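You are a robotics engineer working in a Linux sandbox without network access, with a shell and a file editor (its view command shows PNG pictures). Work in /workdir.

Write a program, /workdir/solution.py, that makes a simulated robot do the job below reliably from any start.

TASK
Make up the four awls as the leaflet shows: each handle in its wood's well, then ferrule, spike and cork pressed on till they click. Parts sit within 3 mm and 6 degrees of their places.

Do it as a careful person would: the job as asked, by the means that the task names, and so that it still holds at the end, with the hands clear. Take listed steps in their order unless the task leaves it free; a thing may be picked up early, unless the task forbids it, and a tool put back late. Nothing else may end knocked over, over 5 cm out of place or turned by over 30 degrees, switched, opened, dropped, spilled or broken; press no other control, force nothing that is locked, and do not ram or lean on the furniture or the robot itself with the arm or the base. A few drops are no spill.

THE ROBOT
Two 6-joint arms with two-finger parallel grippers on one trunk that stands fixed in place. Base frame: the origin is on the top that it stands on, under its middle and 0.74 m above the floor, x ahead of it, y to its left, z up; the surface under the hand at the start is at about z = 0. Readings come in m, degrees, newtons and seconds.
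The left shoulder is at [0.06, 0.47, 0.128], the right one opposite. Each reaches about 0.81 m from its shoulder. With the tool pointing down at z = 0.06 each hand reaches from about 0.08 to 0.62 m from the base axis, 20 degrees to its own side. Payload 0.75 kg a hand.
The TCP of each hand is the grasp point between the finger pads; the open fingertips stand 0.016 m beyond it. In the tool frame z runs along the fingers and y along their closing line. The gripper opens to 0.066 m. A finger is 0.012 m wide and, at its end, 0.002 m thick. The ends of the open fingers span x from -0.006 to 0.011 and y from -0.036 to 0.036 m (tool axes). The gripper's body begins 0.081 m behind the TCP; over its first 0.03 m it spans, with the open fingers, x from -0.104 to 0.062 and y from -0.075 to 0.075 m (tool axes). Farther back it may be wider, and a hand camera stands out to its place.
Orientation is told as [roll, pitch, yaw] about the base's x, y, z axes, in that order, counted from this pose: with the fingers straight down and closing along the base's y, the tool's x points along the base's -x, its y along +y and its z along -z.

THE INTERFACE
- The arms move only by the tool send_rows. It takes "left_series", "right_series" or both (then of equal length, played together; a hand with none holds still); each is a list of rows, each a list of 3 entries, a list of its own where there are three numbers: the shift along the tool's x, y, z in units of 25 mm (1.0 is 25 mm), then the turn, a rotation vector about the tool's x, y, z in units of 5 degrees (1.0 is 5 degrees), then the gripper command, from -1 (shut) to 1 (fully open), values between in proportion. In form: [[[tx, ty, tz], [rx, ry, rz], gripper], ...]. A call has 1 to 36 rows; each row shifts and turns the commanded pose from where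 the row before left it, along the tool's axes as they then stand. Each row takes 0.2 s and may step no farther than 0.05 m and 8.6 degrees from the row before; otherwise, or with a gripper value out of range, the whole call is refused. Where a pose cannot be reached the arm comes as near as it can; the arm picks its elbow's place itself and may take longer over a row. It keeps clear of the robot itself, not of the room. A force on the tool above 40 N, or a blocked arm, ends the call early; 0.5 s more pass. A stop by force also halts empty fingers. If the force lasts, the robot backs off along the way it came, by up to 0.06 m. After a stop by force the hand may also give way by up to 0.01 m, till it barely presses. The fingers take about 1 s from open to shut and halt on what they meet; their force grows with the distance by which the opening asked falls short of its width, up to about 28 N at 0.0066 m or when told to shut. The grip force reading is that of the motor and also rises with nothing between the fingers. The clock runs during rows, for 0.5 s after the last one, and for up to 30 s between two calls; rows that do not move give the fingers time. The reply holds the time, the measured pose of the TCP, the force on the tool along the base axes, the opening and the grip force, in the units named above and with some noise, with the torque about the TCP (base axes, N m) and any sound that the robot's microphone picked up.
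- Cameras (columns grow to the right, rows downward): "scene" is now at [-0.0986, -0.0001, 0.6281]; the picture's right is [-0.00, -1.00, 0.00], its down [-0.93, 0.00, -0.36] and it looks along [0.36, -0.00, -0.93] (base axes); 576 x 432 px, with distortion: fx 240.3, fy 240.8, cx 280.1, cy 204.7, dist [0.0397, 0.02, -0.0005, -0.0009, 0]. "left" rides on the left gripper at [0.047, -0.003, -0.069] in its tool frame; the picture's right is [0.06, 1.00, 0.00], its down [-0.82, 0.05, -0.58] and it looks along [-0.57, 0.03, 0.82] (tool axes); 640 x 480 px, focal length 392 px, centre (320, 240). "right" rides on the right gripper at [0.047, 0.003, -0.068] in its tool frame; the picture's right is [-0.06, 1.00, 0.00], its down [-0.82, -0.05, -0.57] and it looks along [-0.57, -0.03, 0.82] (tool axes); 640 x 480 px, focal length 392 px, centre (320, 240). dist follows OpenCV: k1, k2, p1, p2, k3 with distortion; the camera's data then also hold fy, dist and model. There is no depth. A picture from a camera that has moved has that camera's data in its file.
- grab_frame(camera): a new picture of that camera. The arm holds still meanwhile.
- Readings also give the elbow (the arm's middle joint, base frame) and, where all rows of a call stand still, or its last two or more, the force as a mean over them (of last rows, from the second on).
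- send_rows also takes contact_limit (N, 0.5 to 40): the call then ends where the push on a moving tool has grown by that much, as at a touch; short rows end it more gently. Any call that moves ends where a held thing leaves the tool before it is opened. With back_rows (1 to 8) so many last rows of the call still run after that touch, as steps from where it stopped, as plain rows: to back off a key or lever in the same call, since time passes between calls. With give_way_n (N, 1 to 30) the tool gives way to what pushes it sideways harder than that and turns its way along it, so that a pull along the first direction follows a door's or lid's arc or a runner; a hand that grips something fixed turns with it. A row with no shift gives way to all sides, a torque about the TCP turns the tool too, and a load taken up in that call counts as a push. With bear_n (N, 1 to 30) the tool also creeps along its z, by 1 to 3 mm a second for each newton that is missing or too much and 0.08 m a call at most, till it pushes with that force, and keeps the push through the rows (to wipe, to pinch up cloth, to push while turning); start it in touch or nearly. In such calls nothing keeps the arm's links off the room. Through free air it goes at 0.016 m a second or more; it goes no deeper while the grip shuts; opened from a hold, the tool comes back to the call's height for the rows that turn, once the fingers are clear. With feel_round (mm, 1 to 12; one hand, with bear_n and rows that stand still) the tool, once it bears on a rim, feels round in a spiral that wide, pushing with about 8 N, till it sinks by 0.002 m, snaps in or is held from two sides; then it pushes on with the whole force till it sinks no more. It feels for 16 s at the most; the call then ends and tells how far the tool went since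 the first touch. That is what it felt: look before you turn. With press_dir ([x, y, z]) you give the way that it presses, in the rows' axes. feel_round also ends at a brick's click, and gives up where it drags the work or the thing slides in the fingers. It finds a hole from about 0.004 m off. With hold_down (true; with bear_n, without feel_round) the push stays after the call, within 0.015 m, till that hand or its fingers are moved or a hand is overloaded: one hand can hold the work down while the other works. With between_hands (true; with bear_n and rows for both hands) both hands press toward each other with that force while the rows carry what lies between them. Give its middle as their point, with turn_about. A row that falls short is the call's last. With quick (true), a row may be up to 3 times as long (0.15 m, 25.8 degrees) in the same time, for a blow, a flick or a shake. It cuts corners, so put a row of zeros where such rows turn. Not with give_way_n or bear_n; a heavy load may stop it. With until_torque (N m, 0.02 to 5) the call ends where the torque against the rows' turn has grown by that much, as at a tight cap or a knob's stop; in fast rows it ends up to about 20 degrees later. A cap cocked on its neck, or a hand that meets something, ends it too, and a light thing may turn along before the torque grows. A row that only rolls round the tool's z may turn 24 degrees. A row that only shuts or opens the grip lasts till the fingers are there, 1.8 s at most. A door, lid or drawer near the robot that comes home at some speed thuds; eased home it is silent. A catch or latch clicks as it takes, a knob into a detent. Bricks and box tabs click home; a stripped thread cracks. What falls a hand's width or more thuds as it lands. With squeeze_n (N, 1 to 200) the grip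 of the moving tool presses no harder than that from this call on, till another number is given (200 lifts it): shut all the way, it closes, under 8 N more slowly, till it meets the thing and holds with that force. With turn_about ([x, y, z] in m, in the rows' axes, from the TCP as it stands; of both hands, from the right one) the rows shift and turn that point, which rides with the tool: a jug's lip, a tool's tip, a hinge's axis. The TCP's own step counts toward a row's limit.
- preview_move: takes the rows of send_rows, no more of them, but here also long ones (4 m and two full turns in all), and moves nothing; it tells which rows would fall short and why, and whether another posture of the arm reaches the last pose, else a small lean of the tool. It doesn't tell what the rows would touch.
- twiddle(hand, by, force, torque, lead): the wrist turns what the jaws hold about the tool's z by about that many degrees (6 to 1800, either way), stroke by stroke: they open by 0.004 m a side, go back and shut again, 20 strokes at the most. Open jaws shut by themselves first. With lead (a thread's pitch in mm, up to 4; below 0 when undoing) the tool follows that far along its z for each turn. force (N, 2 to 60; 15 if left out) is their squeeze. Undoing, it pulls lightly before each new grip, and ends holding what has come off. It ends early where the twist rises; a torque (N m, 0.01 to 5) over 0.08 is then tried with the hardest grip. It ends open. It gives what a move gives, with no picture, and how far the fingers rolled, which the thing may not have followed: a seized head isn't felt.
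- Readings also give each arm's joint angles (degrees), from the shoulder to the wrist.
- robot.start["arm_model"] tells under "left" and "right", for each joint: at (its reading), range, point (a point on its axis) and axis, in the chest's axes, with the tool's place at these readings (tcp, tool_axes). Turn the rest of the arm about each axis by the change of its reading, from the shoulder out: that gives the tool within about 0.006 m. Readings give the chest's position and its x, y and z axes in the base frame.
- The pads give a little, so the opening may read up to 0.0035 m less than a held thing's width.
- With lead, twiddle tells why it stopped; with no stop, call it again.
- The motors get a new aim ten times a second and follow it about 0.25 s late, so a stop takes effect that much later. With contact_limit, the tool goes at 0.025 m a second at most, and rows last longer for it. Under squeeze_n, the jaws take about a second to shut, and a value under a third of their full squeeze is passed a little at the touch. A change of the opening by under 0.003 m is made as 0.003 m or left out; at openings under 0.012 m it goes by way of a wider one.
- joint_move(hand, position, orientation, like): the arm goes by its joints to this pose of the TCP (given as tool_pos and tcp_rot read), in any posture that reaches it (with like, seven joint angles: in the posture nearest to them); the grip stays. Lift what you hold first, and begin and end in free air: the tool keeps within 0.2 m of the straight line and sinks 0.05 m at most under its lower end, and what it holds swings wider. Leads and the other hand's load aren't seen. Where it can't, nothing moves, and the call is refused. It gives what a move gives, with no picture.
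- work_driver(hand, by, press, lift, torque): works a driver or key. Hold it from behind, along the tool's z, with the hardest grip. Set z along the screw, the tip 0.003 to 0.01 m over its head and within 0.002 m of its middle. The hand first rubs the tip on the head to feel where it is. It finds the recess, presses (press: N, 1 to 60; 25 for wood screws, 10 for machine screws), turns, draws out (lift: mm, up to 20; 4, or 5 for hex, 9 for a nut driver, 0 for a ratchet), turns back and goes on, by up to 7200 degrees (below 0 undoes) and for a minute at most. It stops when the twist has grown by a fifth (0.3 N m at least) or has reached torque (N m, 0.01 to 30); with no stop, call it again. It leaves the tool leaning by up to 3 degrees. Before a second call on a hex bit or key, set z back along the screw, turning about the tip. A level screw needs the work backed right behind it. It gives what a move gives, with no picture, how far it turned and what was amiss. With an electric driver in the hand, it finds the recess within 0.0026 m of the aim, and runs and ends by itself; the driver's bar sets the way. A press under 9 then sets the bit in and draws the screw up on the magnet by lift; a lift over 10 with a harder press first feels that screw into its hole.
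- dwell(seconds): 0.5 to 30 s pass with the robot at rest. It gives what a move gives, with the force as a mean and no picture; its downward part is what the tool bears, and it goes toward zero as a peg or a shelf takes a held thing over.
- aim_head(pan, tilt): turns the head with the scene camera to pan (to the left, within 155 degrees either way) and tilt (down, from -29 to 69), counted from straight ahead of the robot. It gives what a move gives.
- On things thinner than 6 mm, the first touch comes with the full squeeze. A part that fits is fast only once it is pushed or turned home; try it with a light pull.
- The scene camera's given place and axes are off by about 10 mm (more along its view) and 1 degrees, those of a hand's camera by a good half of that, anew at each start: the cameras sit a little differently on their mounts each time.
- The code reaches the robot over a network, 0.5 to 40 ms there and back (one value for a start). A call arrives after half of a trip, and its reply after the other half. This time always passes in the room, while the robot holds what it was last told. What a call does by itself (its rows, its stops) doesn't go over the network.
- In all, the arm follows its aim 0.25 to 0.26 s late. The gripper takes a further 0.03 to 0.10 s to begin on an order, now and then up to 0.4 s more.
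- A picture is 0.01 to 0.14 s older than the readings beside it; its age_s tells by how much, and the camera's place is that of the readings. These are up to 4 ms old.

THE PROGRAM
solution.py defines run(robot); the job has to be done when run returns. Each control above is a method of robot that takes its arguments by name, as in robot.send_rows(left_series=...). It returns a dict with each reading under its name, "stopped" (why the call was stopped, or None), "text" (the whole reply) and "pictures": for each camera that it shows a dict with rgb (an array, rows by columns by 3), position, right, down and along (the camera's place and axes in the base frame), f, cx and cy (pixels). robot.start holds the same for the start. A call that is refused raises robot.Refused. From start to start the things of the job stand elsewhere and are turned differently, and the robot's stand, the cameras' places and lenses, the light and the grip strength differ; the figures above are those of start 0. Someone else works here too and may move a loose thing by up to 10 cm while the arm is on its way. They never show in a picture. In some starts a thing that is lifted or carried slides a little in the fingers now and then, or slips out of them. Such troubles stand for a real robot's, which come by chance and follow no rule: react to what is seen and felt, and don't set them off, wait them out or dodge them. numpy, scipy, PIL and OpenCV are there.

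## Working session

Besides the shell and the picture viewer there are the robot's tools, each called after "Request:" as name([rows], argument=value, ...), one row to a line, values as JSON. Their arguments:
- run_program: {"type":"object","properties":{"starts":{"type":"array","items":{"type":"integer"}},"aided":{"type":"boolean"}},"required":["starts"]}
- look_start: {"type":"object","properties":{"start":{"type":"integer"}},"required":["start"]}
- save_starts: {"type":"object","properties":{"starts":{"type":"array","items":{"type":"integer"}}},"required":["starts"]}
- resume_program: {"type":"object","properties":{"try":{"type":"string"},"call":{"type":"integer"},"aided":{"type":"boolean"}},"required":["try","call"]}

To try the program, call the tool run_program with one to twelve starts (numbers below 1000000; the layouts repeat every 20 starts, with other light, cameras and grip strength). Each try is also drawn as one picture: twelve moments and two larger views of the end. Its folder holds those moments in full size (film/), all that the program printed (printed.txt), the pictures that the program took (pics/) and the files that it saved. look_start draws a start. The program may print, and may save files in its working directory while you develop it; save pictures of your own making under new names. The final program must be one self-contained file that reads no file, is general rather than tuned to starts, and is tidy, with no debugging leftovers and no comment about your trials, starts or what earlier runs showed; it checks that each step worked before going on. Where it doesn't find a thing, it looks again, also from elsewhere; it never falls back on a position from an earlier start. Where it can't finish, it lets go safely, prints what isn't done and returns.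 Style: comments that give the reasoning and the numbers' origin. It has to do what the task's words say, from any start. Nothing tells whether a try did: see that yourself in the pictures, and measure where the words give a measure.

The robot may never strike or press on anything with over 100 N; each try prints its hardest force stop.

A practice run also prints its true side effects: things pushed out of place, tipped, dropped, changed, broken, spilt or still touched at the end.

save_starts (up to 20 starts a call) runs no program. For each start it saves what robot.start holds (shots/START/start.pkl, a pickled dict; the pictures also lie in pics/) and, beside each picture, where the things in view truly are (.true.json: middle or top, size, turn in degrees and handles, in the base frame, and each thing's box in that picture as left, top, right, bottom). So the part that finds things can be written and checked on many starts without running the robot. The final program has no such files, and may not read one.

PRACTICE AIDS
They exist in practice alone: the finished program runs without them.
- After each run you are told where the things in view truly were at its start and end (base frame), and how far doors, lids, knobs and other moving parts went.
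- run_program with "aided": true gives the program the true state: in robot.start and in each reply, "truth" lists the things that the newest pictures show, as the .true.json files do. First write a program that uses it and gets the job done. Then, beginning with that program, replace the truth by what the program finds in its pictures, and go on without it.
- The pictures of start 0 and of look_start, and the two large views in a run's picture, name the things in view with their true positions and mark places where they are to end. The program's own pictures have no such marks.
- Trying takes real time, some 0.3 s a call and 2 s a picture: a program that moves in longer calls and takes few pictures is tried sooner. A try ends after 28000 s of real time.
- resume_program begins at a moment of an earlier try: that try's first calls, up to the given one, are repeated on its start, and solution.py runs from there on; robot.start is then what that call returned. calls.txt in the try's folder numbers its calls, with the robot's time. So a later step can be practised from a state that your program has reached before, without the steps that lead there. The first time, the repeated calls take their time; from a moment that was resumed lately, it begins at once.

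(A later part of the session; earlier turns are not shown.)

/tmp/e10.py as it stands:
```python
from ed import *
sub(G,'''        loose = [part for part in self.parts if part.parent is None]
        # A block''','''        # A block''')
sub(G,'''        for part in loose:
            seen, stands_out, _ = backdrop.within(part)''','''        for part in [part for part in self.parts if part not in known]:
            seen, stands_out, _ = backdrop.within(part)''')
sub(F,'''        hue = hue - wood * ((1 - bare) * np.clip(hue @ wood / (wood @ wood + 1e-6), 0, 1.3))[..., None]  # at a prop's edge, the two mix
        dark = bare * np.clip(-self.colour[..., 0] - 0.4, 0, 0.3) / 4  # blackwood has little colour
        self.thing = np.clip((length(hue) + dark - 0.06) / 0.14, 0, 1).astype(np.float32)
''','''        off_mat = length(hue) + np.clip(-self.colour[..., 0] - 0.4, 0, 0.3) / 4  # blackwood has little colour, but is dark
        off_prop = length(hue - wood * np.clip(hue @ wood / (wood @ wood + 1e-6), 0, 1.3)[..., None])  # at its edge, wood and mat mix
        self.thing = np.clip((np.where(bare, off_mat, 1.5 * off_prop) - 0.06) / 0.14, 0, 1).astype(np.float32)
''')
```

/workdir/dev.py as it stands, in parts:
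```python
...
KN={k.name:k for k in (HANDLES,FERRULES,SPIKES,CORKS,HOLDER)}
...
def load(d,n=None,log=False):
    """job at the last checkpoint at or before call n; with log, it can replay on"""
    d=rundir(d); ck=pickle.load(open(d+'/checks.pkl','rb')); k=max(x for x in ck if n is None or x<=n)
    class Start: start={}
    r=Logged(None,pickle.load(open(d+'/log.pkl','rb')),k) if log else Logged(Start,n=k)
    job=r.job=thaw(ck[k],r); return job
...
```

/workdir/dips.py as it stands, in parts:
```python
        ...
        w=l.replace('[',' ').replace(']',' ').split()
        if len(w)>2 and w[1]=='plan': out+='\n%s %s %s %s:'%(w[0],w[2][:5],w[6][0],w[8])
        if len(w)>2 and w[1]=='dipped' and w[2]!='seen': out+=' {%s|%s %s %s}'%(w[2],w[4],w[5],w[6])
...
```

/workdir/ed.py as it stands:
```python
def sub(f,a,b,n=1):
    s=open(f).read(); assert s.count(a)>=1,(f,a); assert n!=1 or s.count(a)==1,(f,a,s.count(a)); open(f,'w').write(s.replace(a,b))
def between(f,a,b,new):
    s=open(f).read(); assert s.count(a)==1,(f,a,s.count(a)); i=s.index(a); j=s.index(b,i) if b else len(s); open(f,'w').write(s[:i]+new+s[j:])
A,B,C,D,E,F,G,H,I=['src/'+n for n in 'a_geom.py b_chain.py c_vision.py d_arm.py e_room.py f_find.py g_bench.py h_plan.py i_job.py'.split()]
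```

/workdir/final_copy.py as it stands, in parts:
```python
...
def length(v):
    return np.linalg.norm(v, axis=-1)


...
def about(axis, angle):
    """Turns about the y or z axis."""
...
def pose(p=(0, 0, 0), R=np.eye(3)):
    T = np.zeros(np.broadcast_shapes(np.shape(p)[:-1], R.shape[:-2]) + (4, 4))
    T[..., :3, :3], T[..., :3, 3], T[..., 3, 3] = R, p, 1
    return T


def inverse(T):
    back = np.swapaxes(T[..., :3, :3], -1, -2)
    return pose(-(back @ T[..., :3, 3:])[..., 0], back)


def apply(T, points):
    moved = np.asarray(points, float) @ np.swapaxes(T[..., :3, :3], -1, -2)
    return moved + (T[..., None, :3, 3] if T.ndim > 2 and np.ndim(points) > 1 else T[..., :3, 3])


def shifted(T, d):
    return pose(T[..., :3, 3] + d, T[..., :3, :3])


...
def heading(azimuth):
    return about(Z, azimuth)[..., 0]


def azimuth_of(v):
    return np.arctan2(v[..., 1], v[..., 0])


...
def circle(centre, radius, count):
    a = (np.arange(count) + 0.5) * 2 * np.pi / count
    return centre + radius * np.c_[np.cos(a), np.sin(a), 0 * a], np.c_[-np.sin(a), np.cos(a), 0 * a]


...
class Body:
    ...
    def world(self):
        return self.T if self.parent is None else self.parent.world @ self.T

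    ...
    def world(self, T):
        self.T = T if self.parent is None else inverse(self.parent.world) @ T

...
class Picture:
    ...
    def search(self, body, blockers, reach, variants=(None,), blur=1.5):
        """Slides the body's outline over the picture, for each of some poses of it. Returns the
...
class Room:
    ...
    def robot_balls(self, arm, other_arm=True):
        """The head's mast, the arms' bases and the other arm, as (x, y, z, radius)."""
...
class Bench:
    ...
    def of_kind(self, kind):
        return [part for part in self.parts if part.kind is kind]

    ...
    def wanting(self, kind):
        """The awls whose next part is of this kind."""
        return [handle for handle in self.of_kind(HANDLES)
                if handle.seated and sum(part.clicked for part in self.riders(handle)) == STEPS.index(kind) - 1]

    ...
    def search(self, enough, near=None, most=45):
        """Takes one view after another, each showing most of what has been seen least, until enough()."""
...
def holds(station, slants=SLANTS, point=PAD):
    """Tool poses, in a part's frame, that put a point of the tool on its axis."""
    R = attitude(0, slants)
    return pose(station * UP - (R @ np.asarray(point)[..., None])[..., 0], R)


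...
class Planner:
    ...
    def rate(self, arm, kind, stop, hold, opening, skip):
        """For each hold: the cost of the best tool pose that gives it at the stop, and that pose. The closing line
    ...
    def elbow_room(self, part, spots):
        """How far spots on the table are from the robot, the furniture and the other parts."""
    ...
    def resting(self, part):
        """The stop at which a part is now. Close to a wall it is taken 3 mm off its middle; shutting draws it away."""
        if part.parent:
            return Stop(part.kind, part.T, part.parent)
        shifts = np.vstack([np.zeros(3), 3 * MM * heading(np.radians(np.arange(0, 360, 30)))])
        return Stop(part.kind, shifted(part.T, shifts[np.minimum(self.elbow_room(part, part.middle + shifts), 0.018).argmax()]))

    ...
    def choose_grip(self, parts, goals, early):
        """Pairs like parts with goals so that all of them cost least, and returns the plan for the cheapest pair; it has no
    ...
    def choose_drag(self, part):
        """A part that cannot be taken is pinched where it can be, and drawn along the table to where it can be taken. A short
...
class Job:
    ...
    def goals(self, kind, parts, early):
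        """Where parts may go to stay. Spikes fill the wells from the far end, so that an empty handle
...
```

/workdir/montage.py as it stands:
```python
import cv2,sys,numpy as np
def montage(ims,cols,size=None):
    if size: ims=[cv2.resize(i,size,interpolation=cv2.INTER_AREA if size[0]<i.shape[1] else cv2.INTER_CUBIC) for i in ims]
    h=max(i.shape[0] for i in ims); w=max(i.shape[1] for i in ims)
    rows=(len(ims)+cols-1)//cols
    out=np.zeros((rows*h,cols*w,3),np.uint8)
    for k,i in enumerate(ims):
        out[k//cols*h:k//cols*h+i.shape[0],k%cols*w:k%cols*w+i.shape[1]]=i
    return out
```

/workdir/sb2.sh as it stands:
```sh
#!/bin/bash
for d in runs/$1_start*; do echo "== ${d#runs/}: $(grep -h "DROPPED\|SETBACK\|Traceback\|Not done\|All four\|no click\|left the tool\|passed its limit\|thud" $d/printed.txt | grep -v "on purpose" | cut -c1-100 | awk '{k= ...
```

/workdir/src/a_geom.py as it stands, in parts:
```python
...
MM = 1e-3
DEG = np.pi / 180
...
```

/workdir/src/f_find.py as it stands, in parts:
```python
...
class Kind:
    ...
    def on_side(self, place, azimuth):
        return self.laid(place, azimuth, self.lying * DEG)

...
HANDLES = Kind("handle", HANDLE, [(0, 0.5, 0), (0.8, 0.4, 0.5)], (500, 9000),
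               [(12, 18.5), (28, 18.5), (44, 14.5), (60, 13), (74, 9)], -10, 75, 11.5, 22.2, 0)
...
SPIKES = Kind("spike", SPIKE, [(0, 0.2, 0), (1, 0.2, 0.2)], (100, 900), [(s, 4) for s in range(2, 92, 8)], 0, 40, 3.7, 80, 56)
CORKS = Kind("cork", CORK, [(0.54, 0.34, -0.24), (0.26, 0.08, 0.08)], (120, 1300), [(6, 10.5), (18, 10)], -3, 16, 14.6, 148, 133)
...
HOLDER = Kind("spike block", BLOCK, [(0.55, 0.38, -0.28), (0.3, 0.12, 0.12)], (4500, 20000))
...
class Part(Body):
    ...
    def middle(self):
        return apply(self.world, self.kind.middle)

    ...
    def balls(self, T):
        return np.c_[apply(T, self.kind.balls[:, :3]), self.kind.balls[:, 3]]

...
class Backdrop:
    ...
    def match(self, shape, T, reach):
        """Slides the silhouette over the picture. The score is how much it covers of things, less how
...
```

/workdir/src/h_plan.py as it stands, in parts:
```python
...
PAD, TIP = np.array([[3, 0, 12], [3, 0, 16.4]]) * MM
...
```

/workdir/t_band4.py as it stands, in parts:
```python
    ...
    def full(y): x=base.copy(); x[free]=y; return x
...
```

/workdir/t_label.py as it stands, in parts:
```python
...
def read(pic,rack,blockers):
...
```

View /workdir/v/m.png

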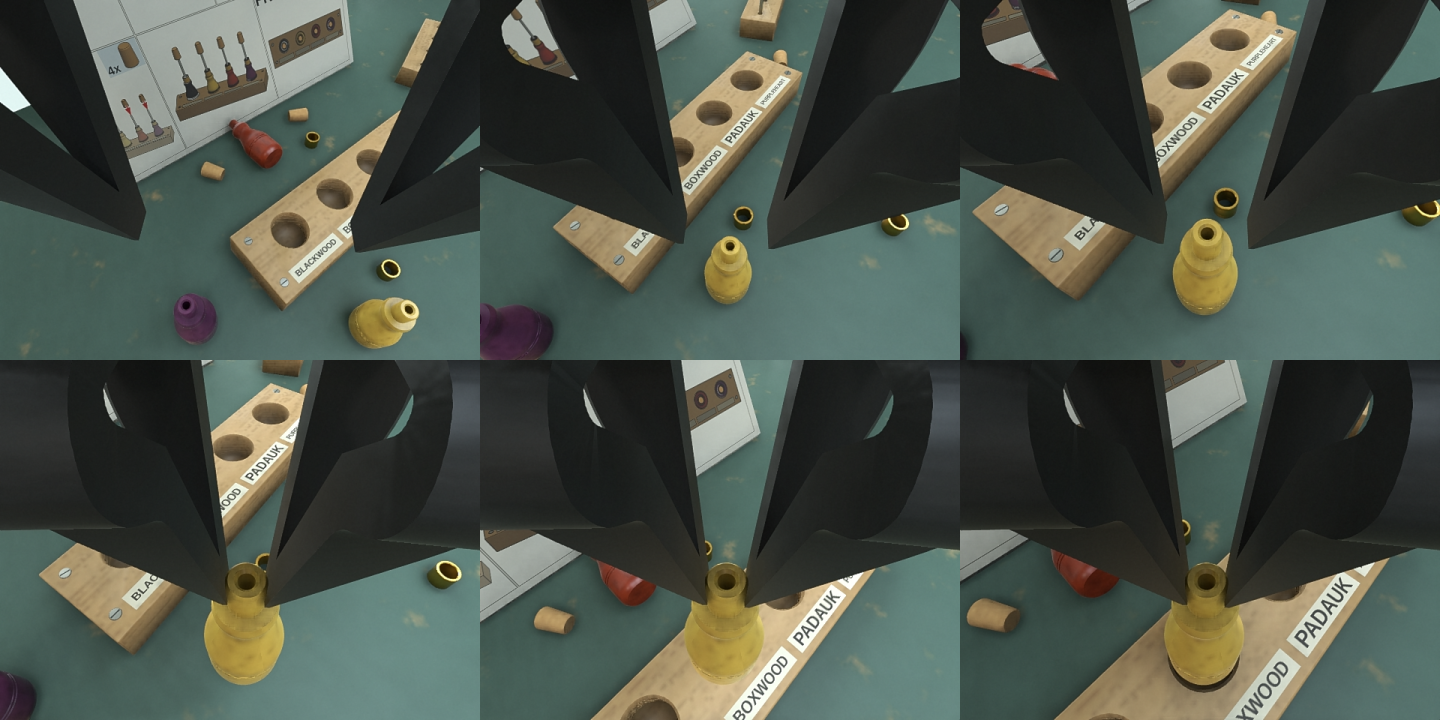

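```bash
cd /workdir && ./sb2.sh 044; grep -n "left the tool" runs/04[1-4]*/printed.txt | grep -v "^runs/041" | grep '!!\|^runs/043' | cut -c1-110; cat e10.py
```

```text
== 044_start108: OK
== 044_start109: [747] the cork did not click; OK
runs/042_start52/printed.txt:126:[148] !! stopped in row 7 (left hand): the held thing left the tool; the comm
runs/042_start54/printed.txt:127:[167] !! stopped in row 11 (left hand): the held thing left the tool; the com
runs/042_start66/printed.txt:136:[171] !! stopped in row 7 (left hand): the held thing left the tool; the comm
runs/043_start108/printed.txt:1:Setback: stopped in row 10 (left hand): the held thing left the tool; the comm
runs/043_start111/printed.txt:1:Setback: stopped in row 5 (left hand): the held thing left the tool; the comma
# drops parts on purpose, to practise the recovery
def run(robot):
    rng = np.random.default_rng(int(robot.start['left_tool_pos'][0] * 1e4 + robot.start['right_tool_pos'][1] * -1e7) + SEED)
    DEV['most'] = 30; drops = {}; send, take = Arm.send, Job.take
    def _take(self, arm, part, T):
        k = part.kind.name; DEV['drop'] = None
        if drops.get(k, 0) < 1 and rng.random() < 0.6:
            drops[k] = drops.get(k, 0) + 1; DEV['drop'] = part.middle[2] + rng.uniform(0.038, 0.05)
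        return take(self, arm, part, T)
    def _send(self, commands, **o):
        if self.held and DEV.get('drop'):
            z = apply(self.pose_at(np.array(commands)) @ self.held.T, self.held.kind.middle)[:, 2]
            if z.max() > DEV['drop']:
                k = int(np.argmax(z > DEV['drop'])) + 1; DEV['drop'] = None
                send(self, commands[:k]); self.set_opening(self.held.kind.width + 0.03)
                note('DROPPED', self.held.kind.name, self.held.middle / MM)
                if self.held.kind.long: self.slide(0.04 * UP)
                self.send([self.sent] * 4); self.set_opening(0)
                raise Setback('dropped on purpose')
        return send(self, commands, **o)
    Arm.send, Job.take = _send, _take
    dev_run(robot, lambda job: job.run())
SEED = 3
```

```bash
cd /workdir && cat > /tmp/r108.py <<'EOF'
from dev import *
job=load('044_start108',0) if False else None
ck=pickle.load(open('runs/044_start108/checks.pkl','rb')); k=min(ck); job=load('044_start108',k); b=job.bench
print(k,'rack',b.rack.T[:3,3]/MM,'leaflet',b.leaflet.world[:3,3]/MM, azimuth_of(b.leaflet.world[:3,0])/DEG)
for p in b.parts: print(p.kind.name,p.wood,p.middle/MM)
h=[p for p in b.parts if p.wood=='PADAUK'][0]
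off=h.middle*[1,1,0]-[0.365,0.143,0]
for az in (0,10,-10,20):
    h.T=HANDLES.on_side(np.array([0.425,0.152,0])+off-(0.04-HANDLES.middle[2])*heading(az*DEG),az*DEG)
    t=time.time(); plan=job.planner.choose_grip([h],job.goals(HANDLES,[h],False),False); print(az,plan.arm,time.time()-t)
    try: t=time.time(); r=job.planner.choose_drag(h); print(time.time()-t)
    except Setback as e: print(e,time.time()-t)
EOF
./py /tmp/r108.py
```

```text
85 rack [316.71  89.94  32.26] leaflet [472.58 100.14   0.09] -1.0426823715252418
cork None [316.75 -93.79   8.12]
cork None [437.71  48.35   8.12]
ferrule None [121.51  60.15   7.00]
handle BLACKWOOD [209.34 450.07  42.74]
handle BOXWOOD [211.93 185.58  42.74]
handle PURPLEHEART [308.45 298.29  42.74]
cork None [431.99 193.66   8.12]
ferrule None [233.14 131.30   7.00]
ferrule None [ 48.11 199.93   7.00]
spike block None [ 405.34 -205.20   13.64]
spike None [ 385.17 -148.71   54.09]
spike None [ 398.60 -186.38   54.07]
spike None [ 412.04 -224.06   54.06]
spike None [ 425.47 -261.74   54.05]
handle PADAUK [363.57 142.94  42.74]
ferrule None [394.35  66.16   7.00]
cork None [ 189.34 -362.67    8.12]
[85] costs [99.00] 225
[85] plan handle [426.31 151.94  14.63] left inf -95 to [316.86  57.94]
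0 None 1.0668323040008545
[85] drag left 11.15 [ 0.17  0.00 -0.98] [-17.32  10.00   0.00]
0.04151415824890137
[85] costs [99.00] 225
[85] plan handle [426.27 152.42  14.63] left inf -95 to [316.86  57.94]
10 None 1.0735514163970947
[85] drag left 10.33 [ 0.17  0.03 -0.98] [-20.00   0.00   0.00]
0.03877568244934082
[85] costs [99.00] 225
[85] plan handle [426.27 151.47  14.63] left inf -95 to [316.86  57.94]
-10 None 1.0863449573516846
[85] drag left 12.33 [ 0.17 -0.03 -0.98] [-10.00 -17.32   0.00]
0.0493617057800293
[85] costs [99.00] 225
[85] plan handle [426.14 152.88  14.63] left inf -95 to [316.86  57.94]
20 None 1.0739097595214844
[85] drag left 10.32 [ 0.16  0.06 -0.98] [-20.00   0.00   0.00]
0.04547905921936035
```

```bash
cd /workdir && cat > /tmp/falls.py <<'EOF'
import re,glob,numpy as np
for f in sorted(glob.glob('runs/0[34]*/printed.txt')):
    L=open(f).read().split('\n'); last=None
    for i,l in enumerate(L):
        m=re.match(r'\[(\d+)\] plan (\w+) \[([^\]]*)\]',l)
        if m: last=(m.group(2),np.array(m.group(3).split(),float))
        if ('!!' in l and 'left the tool' in l and not any('DROPPED' in x for x in L[max(0,i-3):i+6])):
            fo=[x for x in L[i:i+8] if 'forget' in x]
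            new=[x for x in L[i:i+80] if re.match(r'\[\d+\] new '+last[0],x)]
            if new:
                m=re.search(r'\[([^\]]*)\] (\S+)',new[0].split('new')[1]); p=np.array(m.group(1).split(),float)
                print(f[5:17],l[:6],last[0],'from',last[1][:2].round(),'at',fo[0].split('[')[2][:-1] if fo else None,'moved %.0f'%np.linalg.norm((p-last[1])[:2]),'slope',m.group(2))
            else: print(f[5:17],l[:6],last[0],'not found')
EOF
./py /tmp/falls.py; ls runs | cut -c1-3 | sort | uniq -c | tail -22 | tr '\n' ' '; ls runs/*/checks.pkl | wc -l; df -h /workdir | tail -1
```

```text
034_start0/p [615]  cork from [187.  16.] at 206.7 134.2  58.1 moved 108 slope True
034_start2/p [90] ! handle not found
036_start8/p [245]  ferrule not found
036_start8/p [615]  cork not found
038_start0/p [433]  spike not found
040_start34/ [701]  spike from [ 286. -326.] at  275.1 -332.0   55.1 moved 16 slope 0.00
042_start52/ [148]  handle from [331. 468.] at 330.8 446.2 156.6 moved 93 slope -10.00
042_start54/ [167]  handle from [387. 179.] at 373.0 194.0  90.2 moved 91 slope -10.00
042_start66/ [171]  handle from [162. 344.] at 178.3 343.7  85.8 moved 85 slope -10.00
      8 023       1 024       3 025       3 026      10 027      10 028       1 029       1 030       1 031       2 032       2 033       4 034       4 035       4 036       6 037       4 038       4 039       8 040      12 041      12 042      12 043       2 044 86
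/dev/vda        252G   22G   60G  27% /
```

```bash
cd /workdir && cat > census.py <<'EOF'
"""offline: drops a part somewhere near its way and asks the planner whether it can be got"""
from dev import *
import re, dev
note=dev.note=lambda *a: None
RUNS=['042_start60','041_start41','042_start62','041_start43','042_start64','041_start45','042_start66','041_start47','044_start108','044_start109','041_start50','041_start51']+['042_start%d'%k for k in range(52,60)]
def takes(run):
    out=[]
    for l in open('/workdir/runs/%s/printed.txt'%run):
        m=re.match(r'\[(\d+)\] plan (\w+) \[([^\]]*)\] \w+ \S+ \S+ to \[([^\]]*)\]',l)
        if m: out.append((int(m.group(1)),m.group(2),np.array(m.group(3).split(),float)*MM,np.array(m.group(4).split(),float)*MM))
    return out
def case(kindname,seed):
    rng=np.random.default_rng(seed); run=RUNS[seed%20]
    T=[t for t in takes(run) if t[1]==kindname]; n,_,src,dst=T[rng.integers(len(T))]
    job=load(run,n); b=job.bench; kind=KN[kindname]
    if any(a.held for a in b.arms): return None
    cand=[p for p in b.of_kind(kind) if length(p.middle-src)<0.02]
    if not cand or (kind is CORKS and not b.wanting(CORKS) and not b.wanting(SPIKES)): return None
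    part=cand[0]; job.planner.failed=[]
    for _ in range(30):
        s=0 if rng.random()<0.6 else rng.random()
        p0=np.r_[src[:2]+(dst-src[:2])*s,0]; d=heading(rng.uniform(0,2*np.pi)); az=rng.uniform(0,2*np.pi); dist=rng.uniform(0.01,0.11)
        last=None
        for k in np.arange(0,dist,0.001):
            Tn=kind.on_side(p0+k*d,az); balls=part.balls(Tn)
            ok=(job.planner.elbow_room(part,balls[:,:3])-balls[:,3]).min()>-1.5*MM
            if ok: last=Tn
            elif last is not None: break
        if last is not None: break
    else: return None
    part.parent,part.T,part.seated=None,last,False
    return job,part,run,n
def emulate(job,part):
    kind=part.kind; early=kind is CORKS and not job.bench.wanting(CORKS)
    for k in range(5):
        goals=job.goals(kind,[part],early)
        plan=job.planner.choose_grip([part],goals,early)
        if plan is None or plan.arm: return k
        if k==4: return -2
        try: r=job.planner.choose_drag(part)
        except Setback: return -1
        part.T=shifted(part.T,r[-1])
if __name__=='__main__':
    kindname,a,bb=sys.argv[1],int(sys.argv[2]),int(sys.argv[3]); res=[]; bad=[]
    for seed in range(a,bb):
        c=case(kindname,seed)
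        if c is None: continue
        job,part,run,n=c; m,az=part.middle,azimuth_of(part.T[:3,2]); r=emulate(job,part); res.append(r)
        if r<0: bad.append(seed); print(seed,run,n,r,(m[:2]/MM).round(),'rel rack',(apply(inverse(job.bench.rack.T),m)[:2]/MM).round(),round(az/DEG),flush=True)
    print(kindname,len(res),{k:res.count(k) for k in sorted(set(res))},bad)
EOF
(OMP_NUM_THREADS=1 timeout 560 ./py census.py handle 0 160 > /tmp/c1.txt 2>&1 &) ; OMP_NUM_THREADS=1 timeout 560 ./py census.py ferrule 0 160 > /tmp/c2.txt 2>&1; sleep 5; cat /tmp/c1.txt /tmp/c2.txt; cat py
```

```text
6 042_start66 178 -1 [  8.00 110.00] rel rack [-256.00  118.00] 135
12 042_start52 154 -1 [591.00 391.00] rel rack [278.00 252.00] 93
32 042_start52 206 -1 [ 69.00 142.00] rel rack [-243.00    2.00] 116
46 042_start66 178 -2 [ 67.00 133.00] rel rack [-198.00  141.00] -136
47 041_start47 79 -1 [258.00 309.00] rel rack [ -7.00 168.00] -12
49 044_start109 90 -1 [187.00 374.00] rel rack [-182.00  286.00] -135
62 042_start62 100 -1 [331.00  40.00] rel rack [118.00  49.00] -62
67 041_start47 153 -1 [ 75.00 208.00] rel rack [-191.00   68.00] 107
82 042_start62 129 -1 [124.00  -0.00] rel rack [-89.00   9.00] 147
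106 042_start66 178 -2 [157.00 105.00] rel rack [-107.00  113.00] 167
109 044_start109 147 -1 [ 44.00 326.00] rel rack [-324.00  236.00] -165
111 041_start51 123 -1 [109.00 308.00] rel rack [-265.00  220.00] -123
122 042_start62 157 -1 [-69.00 264.00] rel rack [-281.00  274.00] 75
124 042_start64 154 -1 [-27.00 120.00] rel rack [-291.00   32.00] 159
148 044_start108 85 -2 [416.00 168.00] rel rack [100.00  77.00] -25
159 042_start59 164 -1 [ 35.00 215.00] rel rack [-228.00  126.00] 104
handle 159 {-2: 3, -1: 13, 0: 111, 1: 29, 2: 3} [6, 12, 32, 46, 47, 49, 62, 67, 82, 106, 109, 111, 122, 124, 148, 159]
32 042_start52 383 -1 [ 92.00 345.00] rel rack [-221.00  206.00] 116
39 042_start59 390 -1 [ 73.00 347.00] rel rack [-190.00  258.00] 110
43 041_start43 393 -1 [209.00 -10.00] rel rack [-56.00 -98.00] -58
99 042_start59 390 -1 [-22.00 314.00] rel rack [-285.00  225.00] -10
134 042_start54 380 -1 [407.00 -28.00] rel rack [ 39.00 -14.00] -79
159 042_start59 390 -1 [ 22.00 352.00] rel rack [-241.00  263.00] 104
ferrule 153 {-1: 6, 0: 113, 1: 31, 2: 2, 3: 1} [32, 39, 43, 99, 134, 159]
#!/bin/bash
cd /workdir && PYTHONPATH=/workdir:$PYTHONPATH exec python "$@"
```

```bash
cd /workdir && cat > cview.py <<'EOF'
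from census import *
def topview(job,part,half=0.16,px=320):
    c=part.middle; im=np.full((px,px,3),255,'u1'); k=px/2/half
    def P(p): return (int(px/2-(p[1]-c[1])*k),int(px/2-(p[0]-c[0])*k))
    for x,y,z,r in job.room.robot_balls(None,False):
        if z<0.2: cv2.circle(im,P((x,y)),int(r*k),(190,190,190),1)
    for body in job.room.solids:
        for s in body.shape.solids:
            pts=apply(body.world,s.corners); cv2.polylines(im,[cv2.convexHull(np.array([P(p) for p in pts]))],True,(0,140,0),1)
    for p in job.bench.parts:
        for piece in p.shape.pieces if p.kind is not HOLDER else []:
            cv2.fillConvexPoly(im,cv2.convexHull(np.array([P(q) for q in apply(p.world,piece)])),(0,0,255) if p is part else (200,100,0) if p.kind is HANDLES else (0,160,220))
    return im
if __name__=='__main__':
    ims=[]
    for s in sys.argv[2:]:
        job,part,run,n=case(sys.argv[1],int(s)); im=topview(job,part); cv2.putText(im,'%s %s'%(s,(part.middle[:2]/MM).round().astype(int)),(3,14),0,0.5,(0,0,0),1); im[:,-1]=im[-1]=0; ims.append(im)
    cv2.imwrite('v/m.png',montage(ims,4))
EOF
./py cview.py handle 6 12 32 46 47 49 62 67 82 106 109 111 122 124 148 159
```

```text
(no output)
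```

View /workdir/v/m.png

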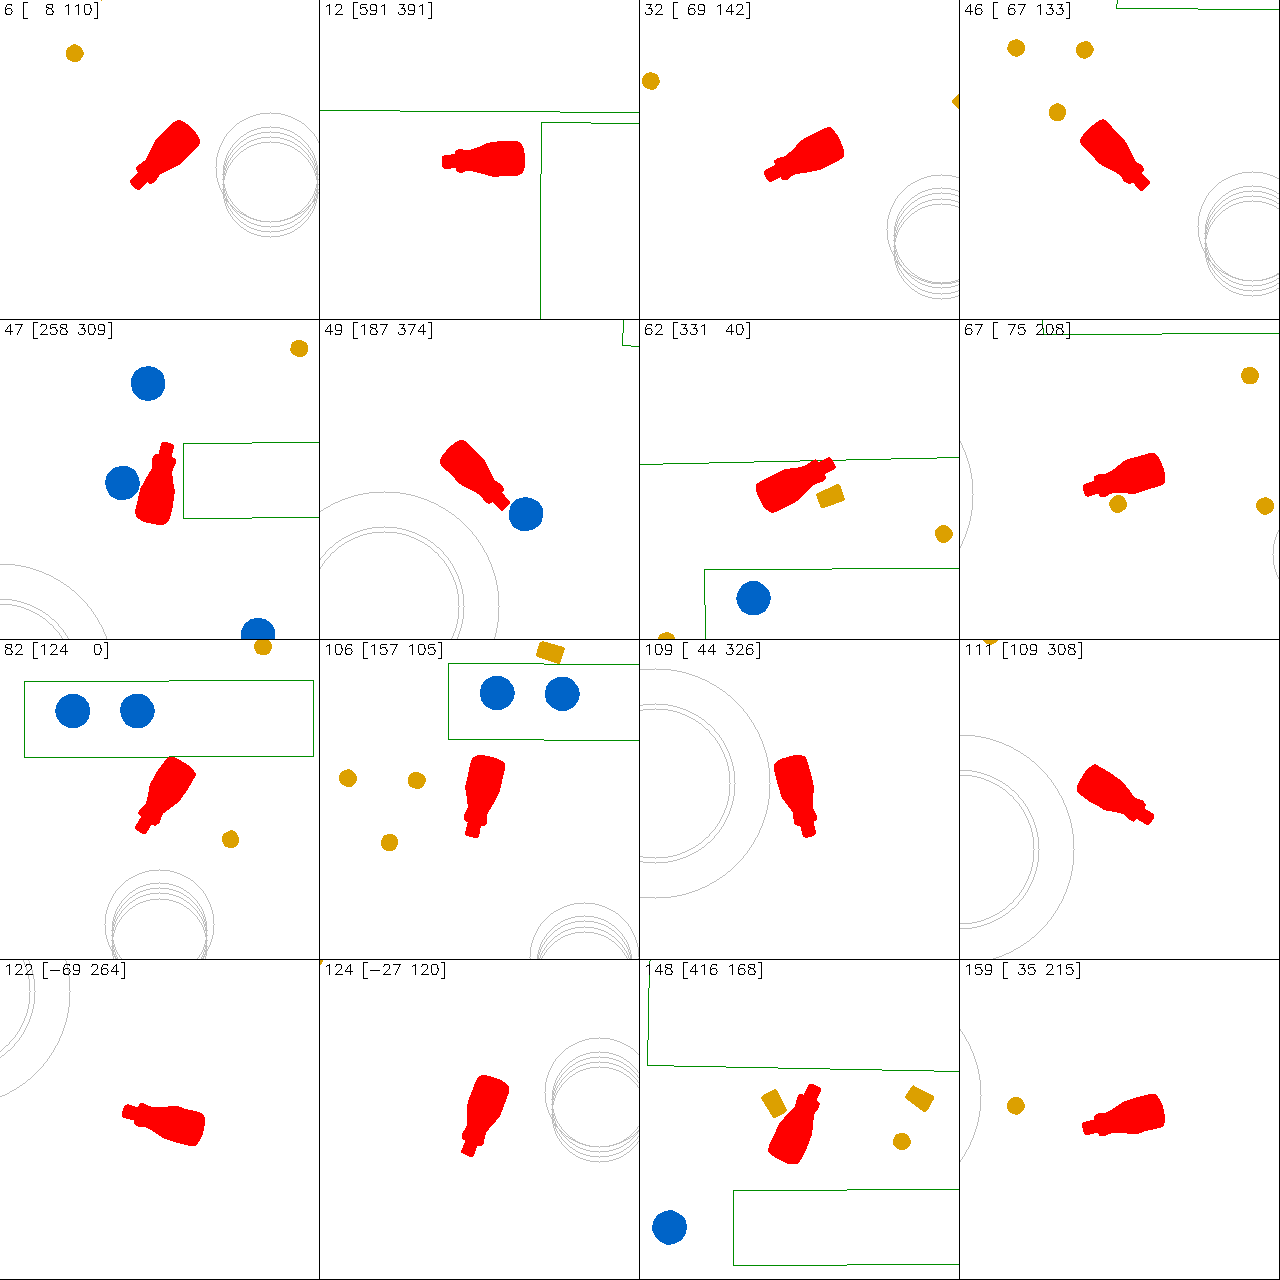

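```bash
cd /workdir && cat > /tmp/pinch.py <<'EOF'
from census import *
def styles(job,part):
    out=[]
    for st,w in ((20,34),(53,21),(75,12.5)) if part.kind is HANDLES else ((20,5),(40,5),(65,5)):
        row=[]
        for tw in (0,25,-25,45,-45,60,-60):
            t=tw*DEG; op=(w/np.cos(t)+10*abs(np.tan(t))+14)*MM
            if op>0.066: row.append(np.inf); continue
            H=holds(st*MM)@pose(PAD,about(Z,t))@pose(-PAD)
            row.append(min(job.planner.rate(arm,part.kind,job.planner.resting(part),H,op,[part])[0].min() for arm in job.bench.arms))
        out.append(row)
    return np.array(out)
np.set_printoptions(precision=1)
for s in sys.argv[2:]:
    job,part,run,n=case(sys.argv[1],int(s)); t=time.time(); r=styles(job,part); print(s,' | '.join(' '.join('%4.1f'%x if x<99 else '   -' for x in row) for row in r),'%.1fs'%(time.time()-t))
EOF
(OMP_NUM_THREADS=1 timeout 560 ./py census.py spike 0 120 > /tmp/c1.txt 2>&1 &) ; OMP_NUM_THREADS=1 ./py /tmp/pinch.py handle 6 12 32 46 47 49 62 67 82 106 109 111 122 124 148 159;  OMP_NUM_THREADS=1 timeout 460 ./py census.py cork 0 160 > /tmp/c2.txt 2>&1; cat /tmp/c1.txt /tmp/c2.txt
```

```text
6    -    -    -    -    -    -    - |    -    -    -    -  4.8    -    - |    -    -    -    -    -    -  2.6 0.0s
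12    -    -  2.1    -    -    -    - |    -    -  2.6    -  0.8    -    - |    -    -  2.7    -  0.8  3.7  0.6 0.1s
32    -    -  1.7    -    -    -    - |    -    -  2.3  1.3  0.6    -    - |    -    -    -  1.6  0.7  0.8  0.4 0.1s
46  0.3  0.3  0.7    -    -    -    - |  0.5  0.5  1.0  0.6  2.0    -    - |  0.7  0.9  1.8  0.9  3.8  1.0    - 0.1s
47    -    -    -    -    -    -    - |    -    -    -    -    -    -    - |    -    -    -    -    -    -  3.4 0.1s
49  1.2  0.9  0.9    -    -    -    - |  1.5  2.6    -  2.0    -    -    - |    -    -    -    -    -    -    - 0.1s
62  1.3  2.0  1.4    -    -    -    - |    -    -    -    -    -    -    - |    -    -    -    -    -    -    - 0.1s
67    -  2.2  0.9    -    -    -    - |    -    -    -  3.1    -    -    - |    -  2.0    -  0.8    -  0.9    - 0.1s
82  4.4    -  2.4    -    -    -    - |    -  2.0  1.7    -    -    -    - |  3.5    -  3.3  4.1    -    -  1.9 0.1s
106  0.2  1.3  0.1    -    -    -    - |  0.3  0.4  0.3  0.6  0.2    -    - |  0.3  0.4  0.4  0.7  0.2  0.8  0.2 0.2s
109    -    -    -    -    -    -    - |    -    -    -  3.5    -    -    - |    -  2.7    -  1.4    -  2.4    - 0.1s
111    -  2.2  0.8    -    -    -    - |    -  0.6  0.6  0.3  0.3    -    - |  2.4  0.5  0.9  0.3  0.7  0.2  0.3 0.1s
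122    -    -    -    -    -    -    - |    -    -    -    -    -    -    - |    -    -    -    -    -    -    - 0.0s
124    -    -    -    -    -    -    - |    -    -    -    -    -    -    - |    -    -    -    -    -    -    - 0.0s
148  0.8  2.7  0.1    -    -    -    - |    -  2.4    -  0.8    -    -    - |  1.7  1.3  1.5  2.3  1.3    -  3.0 0.1s
159    -    -    -    -    -    -    - |    -    -    -  2.0  1.8    -    - |    -    -    -    -  1.7    -  0.8 0.1s
1 041_start41 516 -1 [ 562.00 -220.00] rel rack [ 192.00 -315.00] 112
2 042_start62 529 -1 [ 354.00 -212.00] rel rack [ 140.00 -202.00] 99
18 042_start58 532 -1 [ 386.00 -168.00] rel rack [  18.00 -159.00] -11
20 042_start60 533 -1 [ 422.00 -132.00] rel rack [ 105.00 -173.00] -5
22 042_start62 529 -1 [ 250.00 -167.00] rel rack [  36.00 -157.00] 19
28 044_start108 524 -1 [ 474.00 -142.00] rel rack [ 156.00 -233.00] 171
35 042_start55 408 -1 [ 301.00 -268.00] rel rack [ -25.00 -308.00] -33
40 042_start60 489 -1 [416.00  36.00] rel rack [99.00 -6.00] -111
52 042_start52 565 -1 [419.00 -71.00] rel rack [ 108.00 -209.00] 88
59 042_start59 594 -1 [292.00 -76.00] rel rack [  29.00 -165.00] 67
66 042_start66 666 -1 [  74.00 -325.00] rel rack [-188.00 -317.00] 166
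82 042_start62 487 -1 [ 265.00 -186.00] rel rack [  52.00 -176.00] 165
86 042_start66 666 -1 [ 142.00 -385.00] rel rack [-121.00 -377.00] 134
88 044_start108 524 -1 [ 486.00 -146.00] rel rack [ 168.00 -237.00] 178
89 044_start109 558 -1 [387.00 -62.00] rel rack [  23.00 -149.00] -166
95 042_start55 454 -1 [ 288.00 -259.00] rel rack [ -37.00 -299.00] 104
99 042_start59 594 -1 [298.00 -49.00] rel rack [  35.00 -138.00] -107
101 041_start41 475 -1 [ 559.00 -194.00] rel rack [ 190.00 -289.00] -77
103 041_start43 597 -1 [ 331.00 -128.00] rel rack [  68.00 -215.00] -122
106 042_start66 624 -1 [ 161.00 -287.00] rel rack [-102.00 -279.00] 69
112 042_start52 431 -1 [353.00  13.00] rel rack [  42.00 -126.00] -100
spike 120 {-1: 21, 0: 93, 1: 6} [1, 2, 18, 20, 22, 28, 35, 40, 52, 59, 66, 82, 86, 88, 89, 95, 99, 101, 103, 106, 112]
40 042_start60 671 -1 [398.00  41.00] rel rack [81.00 -1.00] -111
50 041_start50 923 -1 [363.00  77.00] rel rack [ 46.00 -20.00] 85
66 042_start66 897 -1 [ 223.00 -227.00] rel rack [ -39.00 -219.00] 170
78 042_start58 746 -1 [ 454.00 -130.00] rel rack [  86.00 -121.00] 134
84 042_start64 650 -1 [209.00 -12.00] rel rack [ -56.00 -101.00] 82
89 044_start109 791 -1 [414.00 109.00] rel rack [48.00 23.00] -166
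cork 158 {-1: 6, 0: 132, 1: 20} [40, 50, 66, 78, 84, 89]
```

```bash
cd /workdir && ./py /tmp/pinch.py spike 1 2 18 20 22 28 35 40 52 59 66 82 86 88 89 95 99 101 103 106 112 | sed 's/   -/ -/g'; cat > /tmp/cv2.py <<'EOF'
from cview import *
ims=[]
for k,ss in (('spike','1 2 18 20 22 28 35 40 52 59 66 82 86 88 89 95 99 101 103 106 112'),('cork','40 50 66 78 84 89'),('ferrule','32 43 134')):
    for s in ss.split():
        job,part,run,n=case(k,int(s)); im=topview(job,part,0.11,220); cv2.putText(im,'%s %s %s'%(k[0],s,(part.middle[:2]/MM).round().astype(int)),(3,14),0,0.45,(0,0,0),1); im[:,-1]=im[-1]=0; ims.append(im)
cv2.imwrite('v/m.png',montage(ims,6))
EOF
./py /tmp/cv2.py
```

```text
1  -  -  -  -  -  -  - |  -  -  -  -  -  -  - |  -  -  -  -  -  -  - 0.1s
2  2.1  -  1.8  -  2.4  -  - |  -  -  -  -  -  -  - |  -  -  -  -  -  -  - 0.1s
18  -  -  -  -  -  -  - |  -  -  -  -  -  2.8  - |  3.4  1.8  2.9  0.8  -  0.9  - 0.1s
20  -  -  -  -  -  -  - |  -  -  -  -  -  -  4.6 |  -  -  -  -  5.4  -  - 0.1s
22  -  -  -  -  -  3.1  - |  -  -  -  -  -  -  2.5 |  2.6  1.3  -  1.3  -  2.0  - 0.1s
28  -  -  -  3.4  5.6  1.6  4.0 |  -  -  -  3.9  -  2.3  - |  2.5  3.2  -  3.8  -  -  - 0.1s
35  -  -  -  -  -  -  - |  -  -  2.7  -  1.9  -  1.4 |  1.2  2.2  0.4  1.3  0.2  1.9  0.1 0.1s
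40  -  3.3  3.5  -  -  -  - |  -  1.7  2.9  2.4  2.9  -  - |  -  1.4  -  2.4  -  2.7  - 0.1s
52  -  -  -  -  -  -  - |  -  -  -  -  -  -  - |  -  -  -  -  -  -  - 0.1s
59  -  -  -  -  -  -  - |  -  -  -  -  -  -  - |  -  -  -  -  -  -  - 0.1s
66  -  -  -  -  -  3.4  - |  -  -  -  -  3.1  3.0  4.5 |  -  -  3.0  -  -  -  3.3 0.1s
82  -  -  -  -  -  1.7  - |  -  -  -  -  2.7  -  - |  -  -  -  -  -  -  4.3 0.1s
86  -  -  -  -  -  -  - |  -  -  -  -  -  -  - |  -  -  -  -  -  -  - 0.1s
88  -  -  -  -  3.5  2.3  2.6 |  -  -  -  -  -  2.4  - |  3.3  -  -  -  -  2.6  - 0.1s
89  2.6  1.0  -  0.9  -  0.8  - |  -  -  -  2.7  -  0.8  - |  -  -  -  -  -  -  - 0.1s
95  -  -  2.2  -  1.7  -  1.2 |  -  -  -  -  -  -  - |  3.2  1.4  2.6  0.7  -  0.8  - 0.1s
99  -  -  -  -  -  -  - |  -  -  -  -  -  -  - |  -  -  -  -  -  -  - 0.1s
101  -  -  -  -  -  -  - |  -  -  -  -  -  -  - |  -  -  -  -  -  -  - 0.1s
103  -  -  -  -  -  -  3.0 |  -  -  -  -  -  3.1  - |  2.5  2.7  2.9  1.7  4.0  1.0  - 0.1s
106  -  -  -  -  -  -  - |  -  -  -  -  -  -  - |  -  -  -  -  -  -  - 0.1s
112  -  -  -  -  -  -  - |  -  -  -  -  -  -  - |  -  -  -  -  2.9  -  0.9 0.1sTraceback (most recent call last):
  File "/tmp/cv2.py", line 1, in <module>
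    from cview import *
  File "/workdir/cview.py", line 1, in <module>
    from census import *
  File "/workdir/census.py", line 2, in <module>
    from dev import *
  File "/workdir/dev.py", line 2, in <module>
    from montage import *
  File "/workdir/montage.py", line 1, in <module>
    import cv2,sys,numpy as np
  File "/tmp/cv2.py", line 5, in <module>
    job,part,run,n=case(k,int(s)); im=topview(job,part,0.11,220); cv2.putText(im,'%s %s %s'%(k[0],s,(part.middle[:2]/MM).round().astype(int)),(3,14),0,0.45,(0,0,0),1); im[:,-1]=im[-1]=0; ims.append(im)
                   ^^^^
NameError: name 'case' is not defined. Did you mean: 'False'?
```

View /workdir/v/m.png

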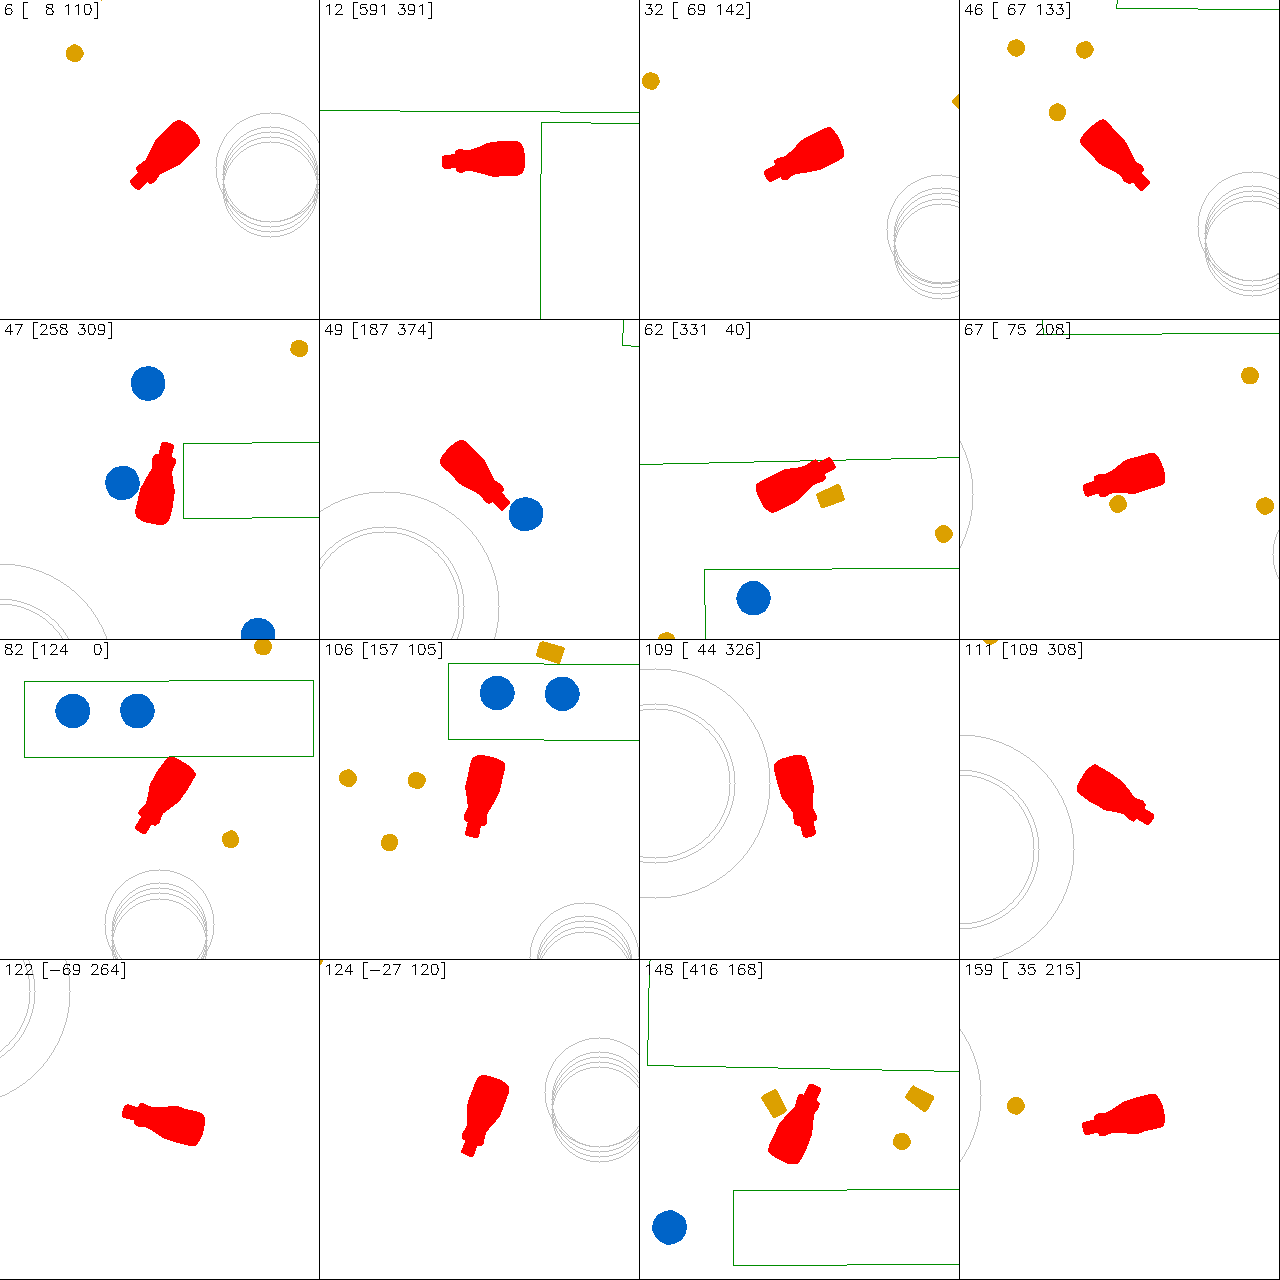

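```bash
cd /workdir && mv /tmp/cv2.py /tmp/topv.py && rm -rf /tmp/__pycache__ && ./py /tmp/topv.py
```

```text
(no output)
```

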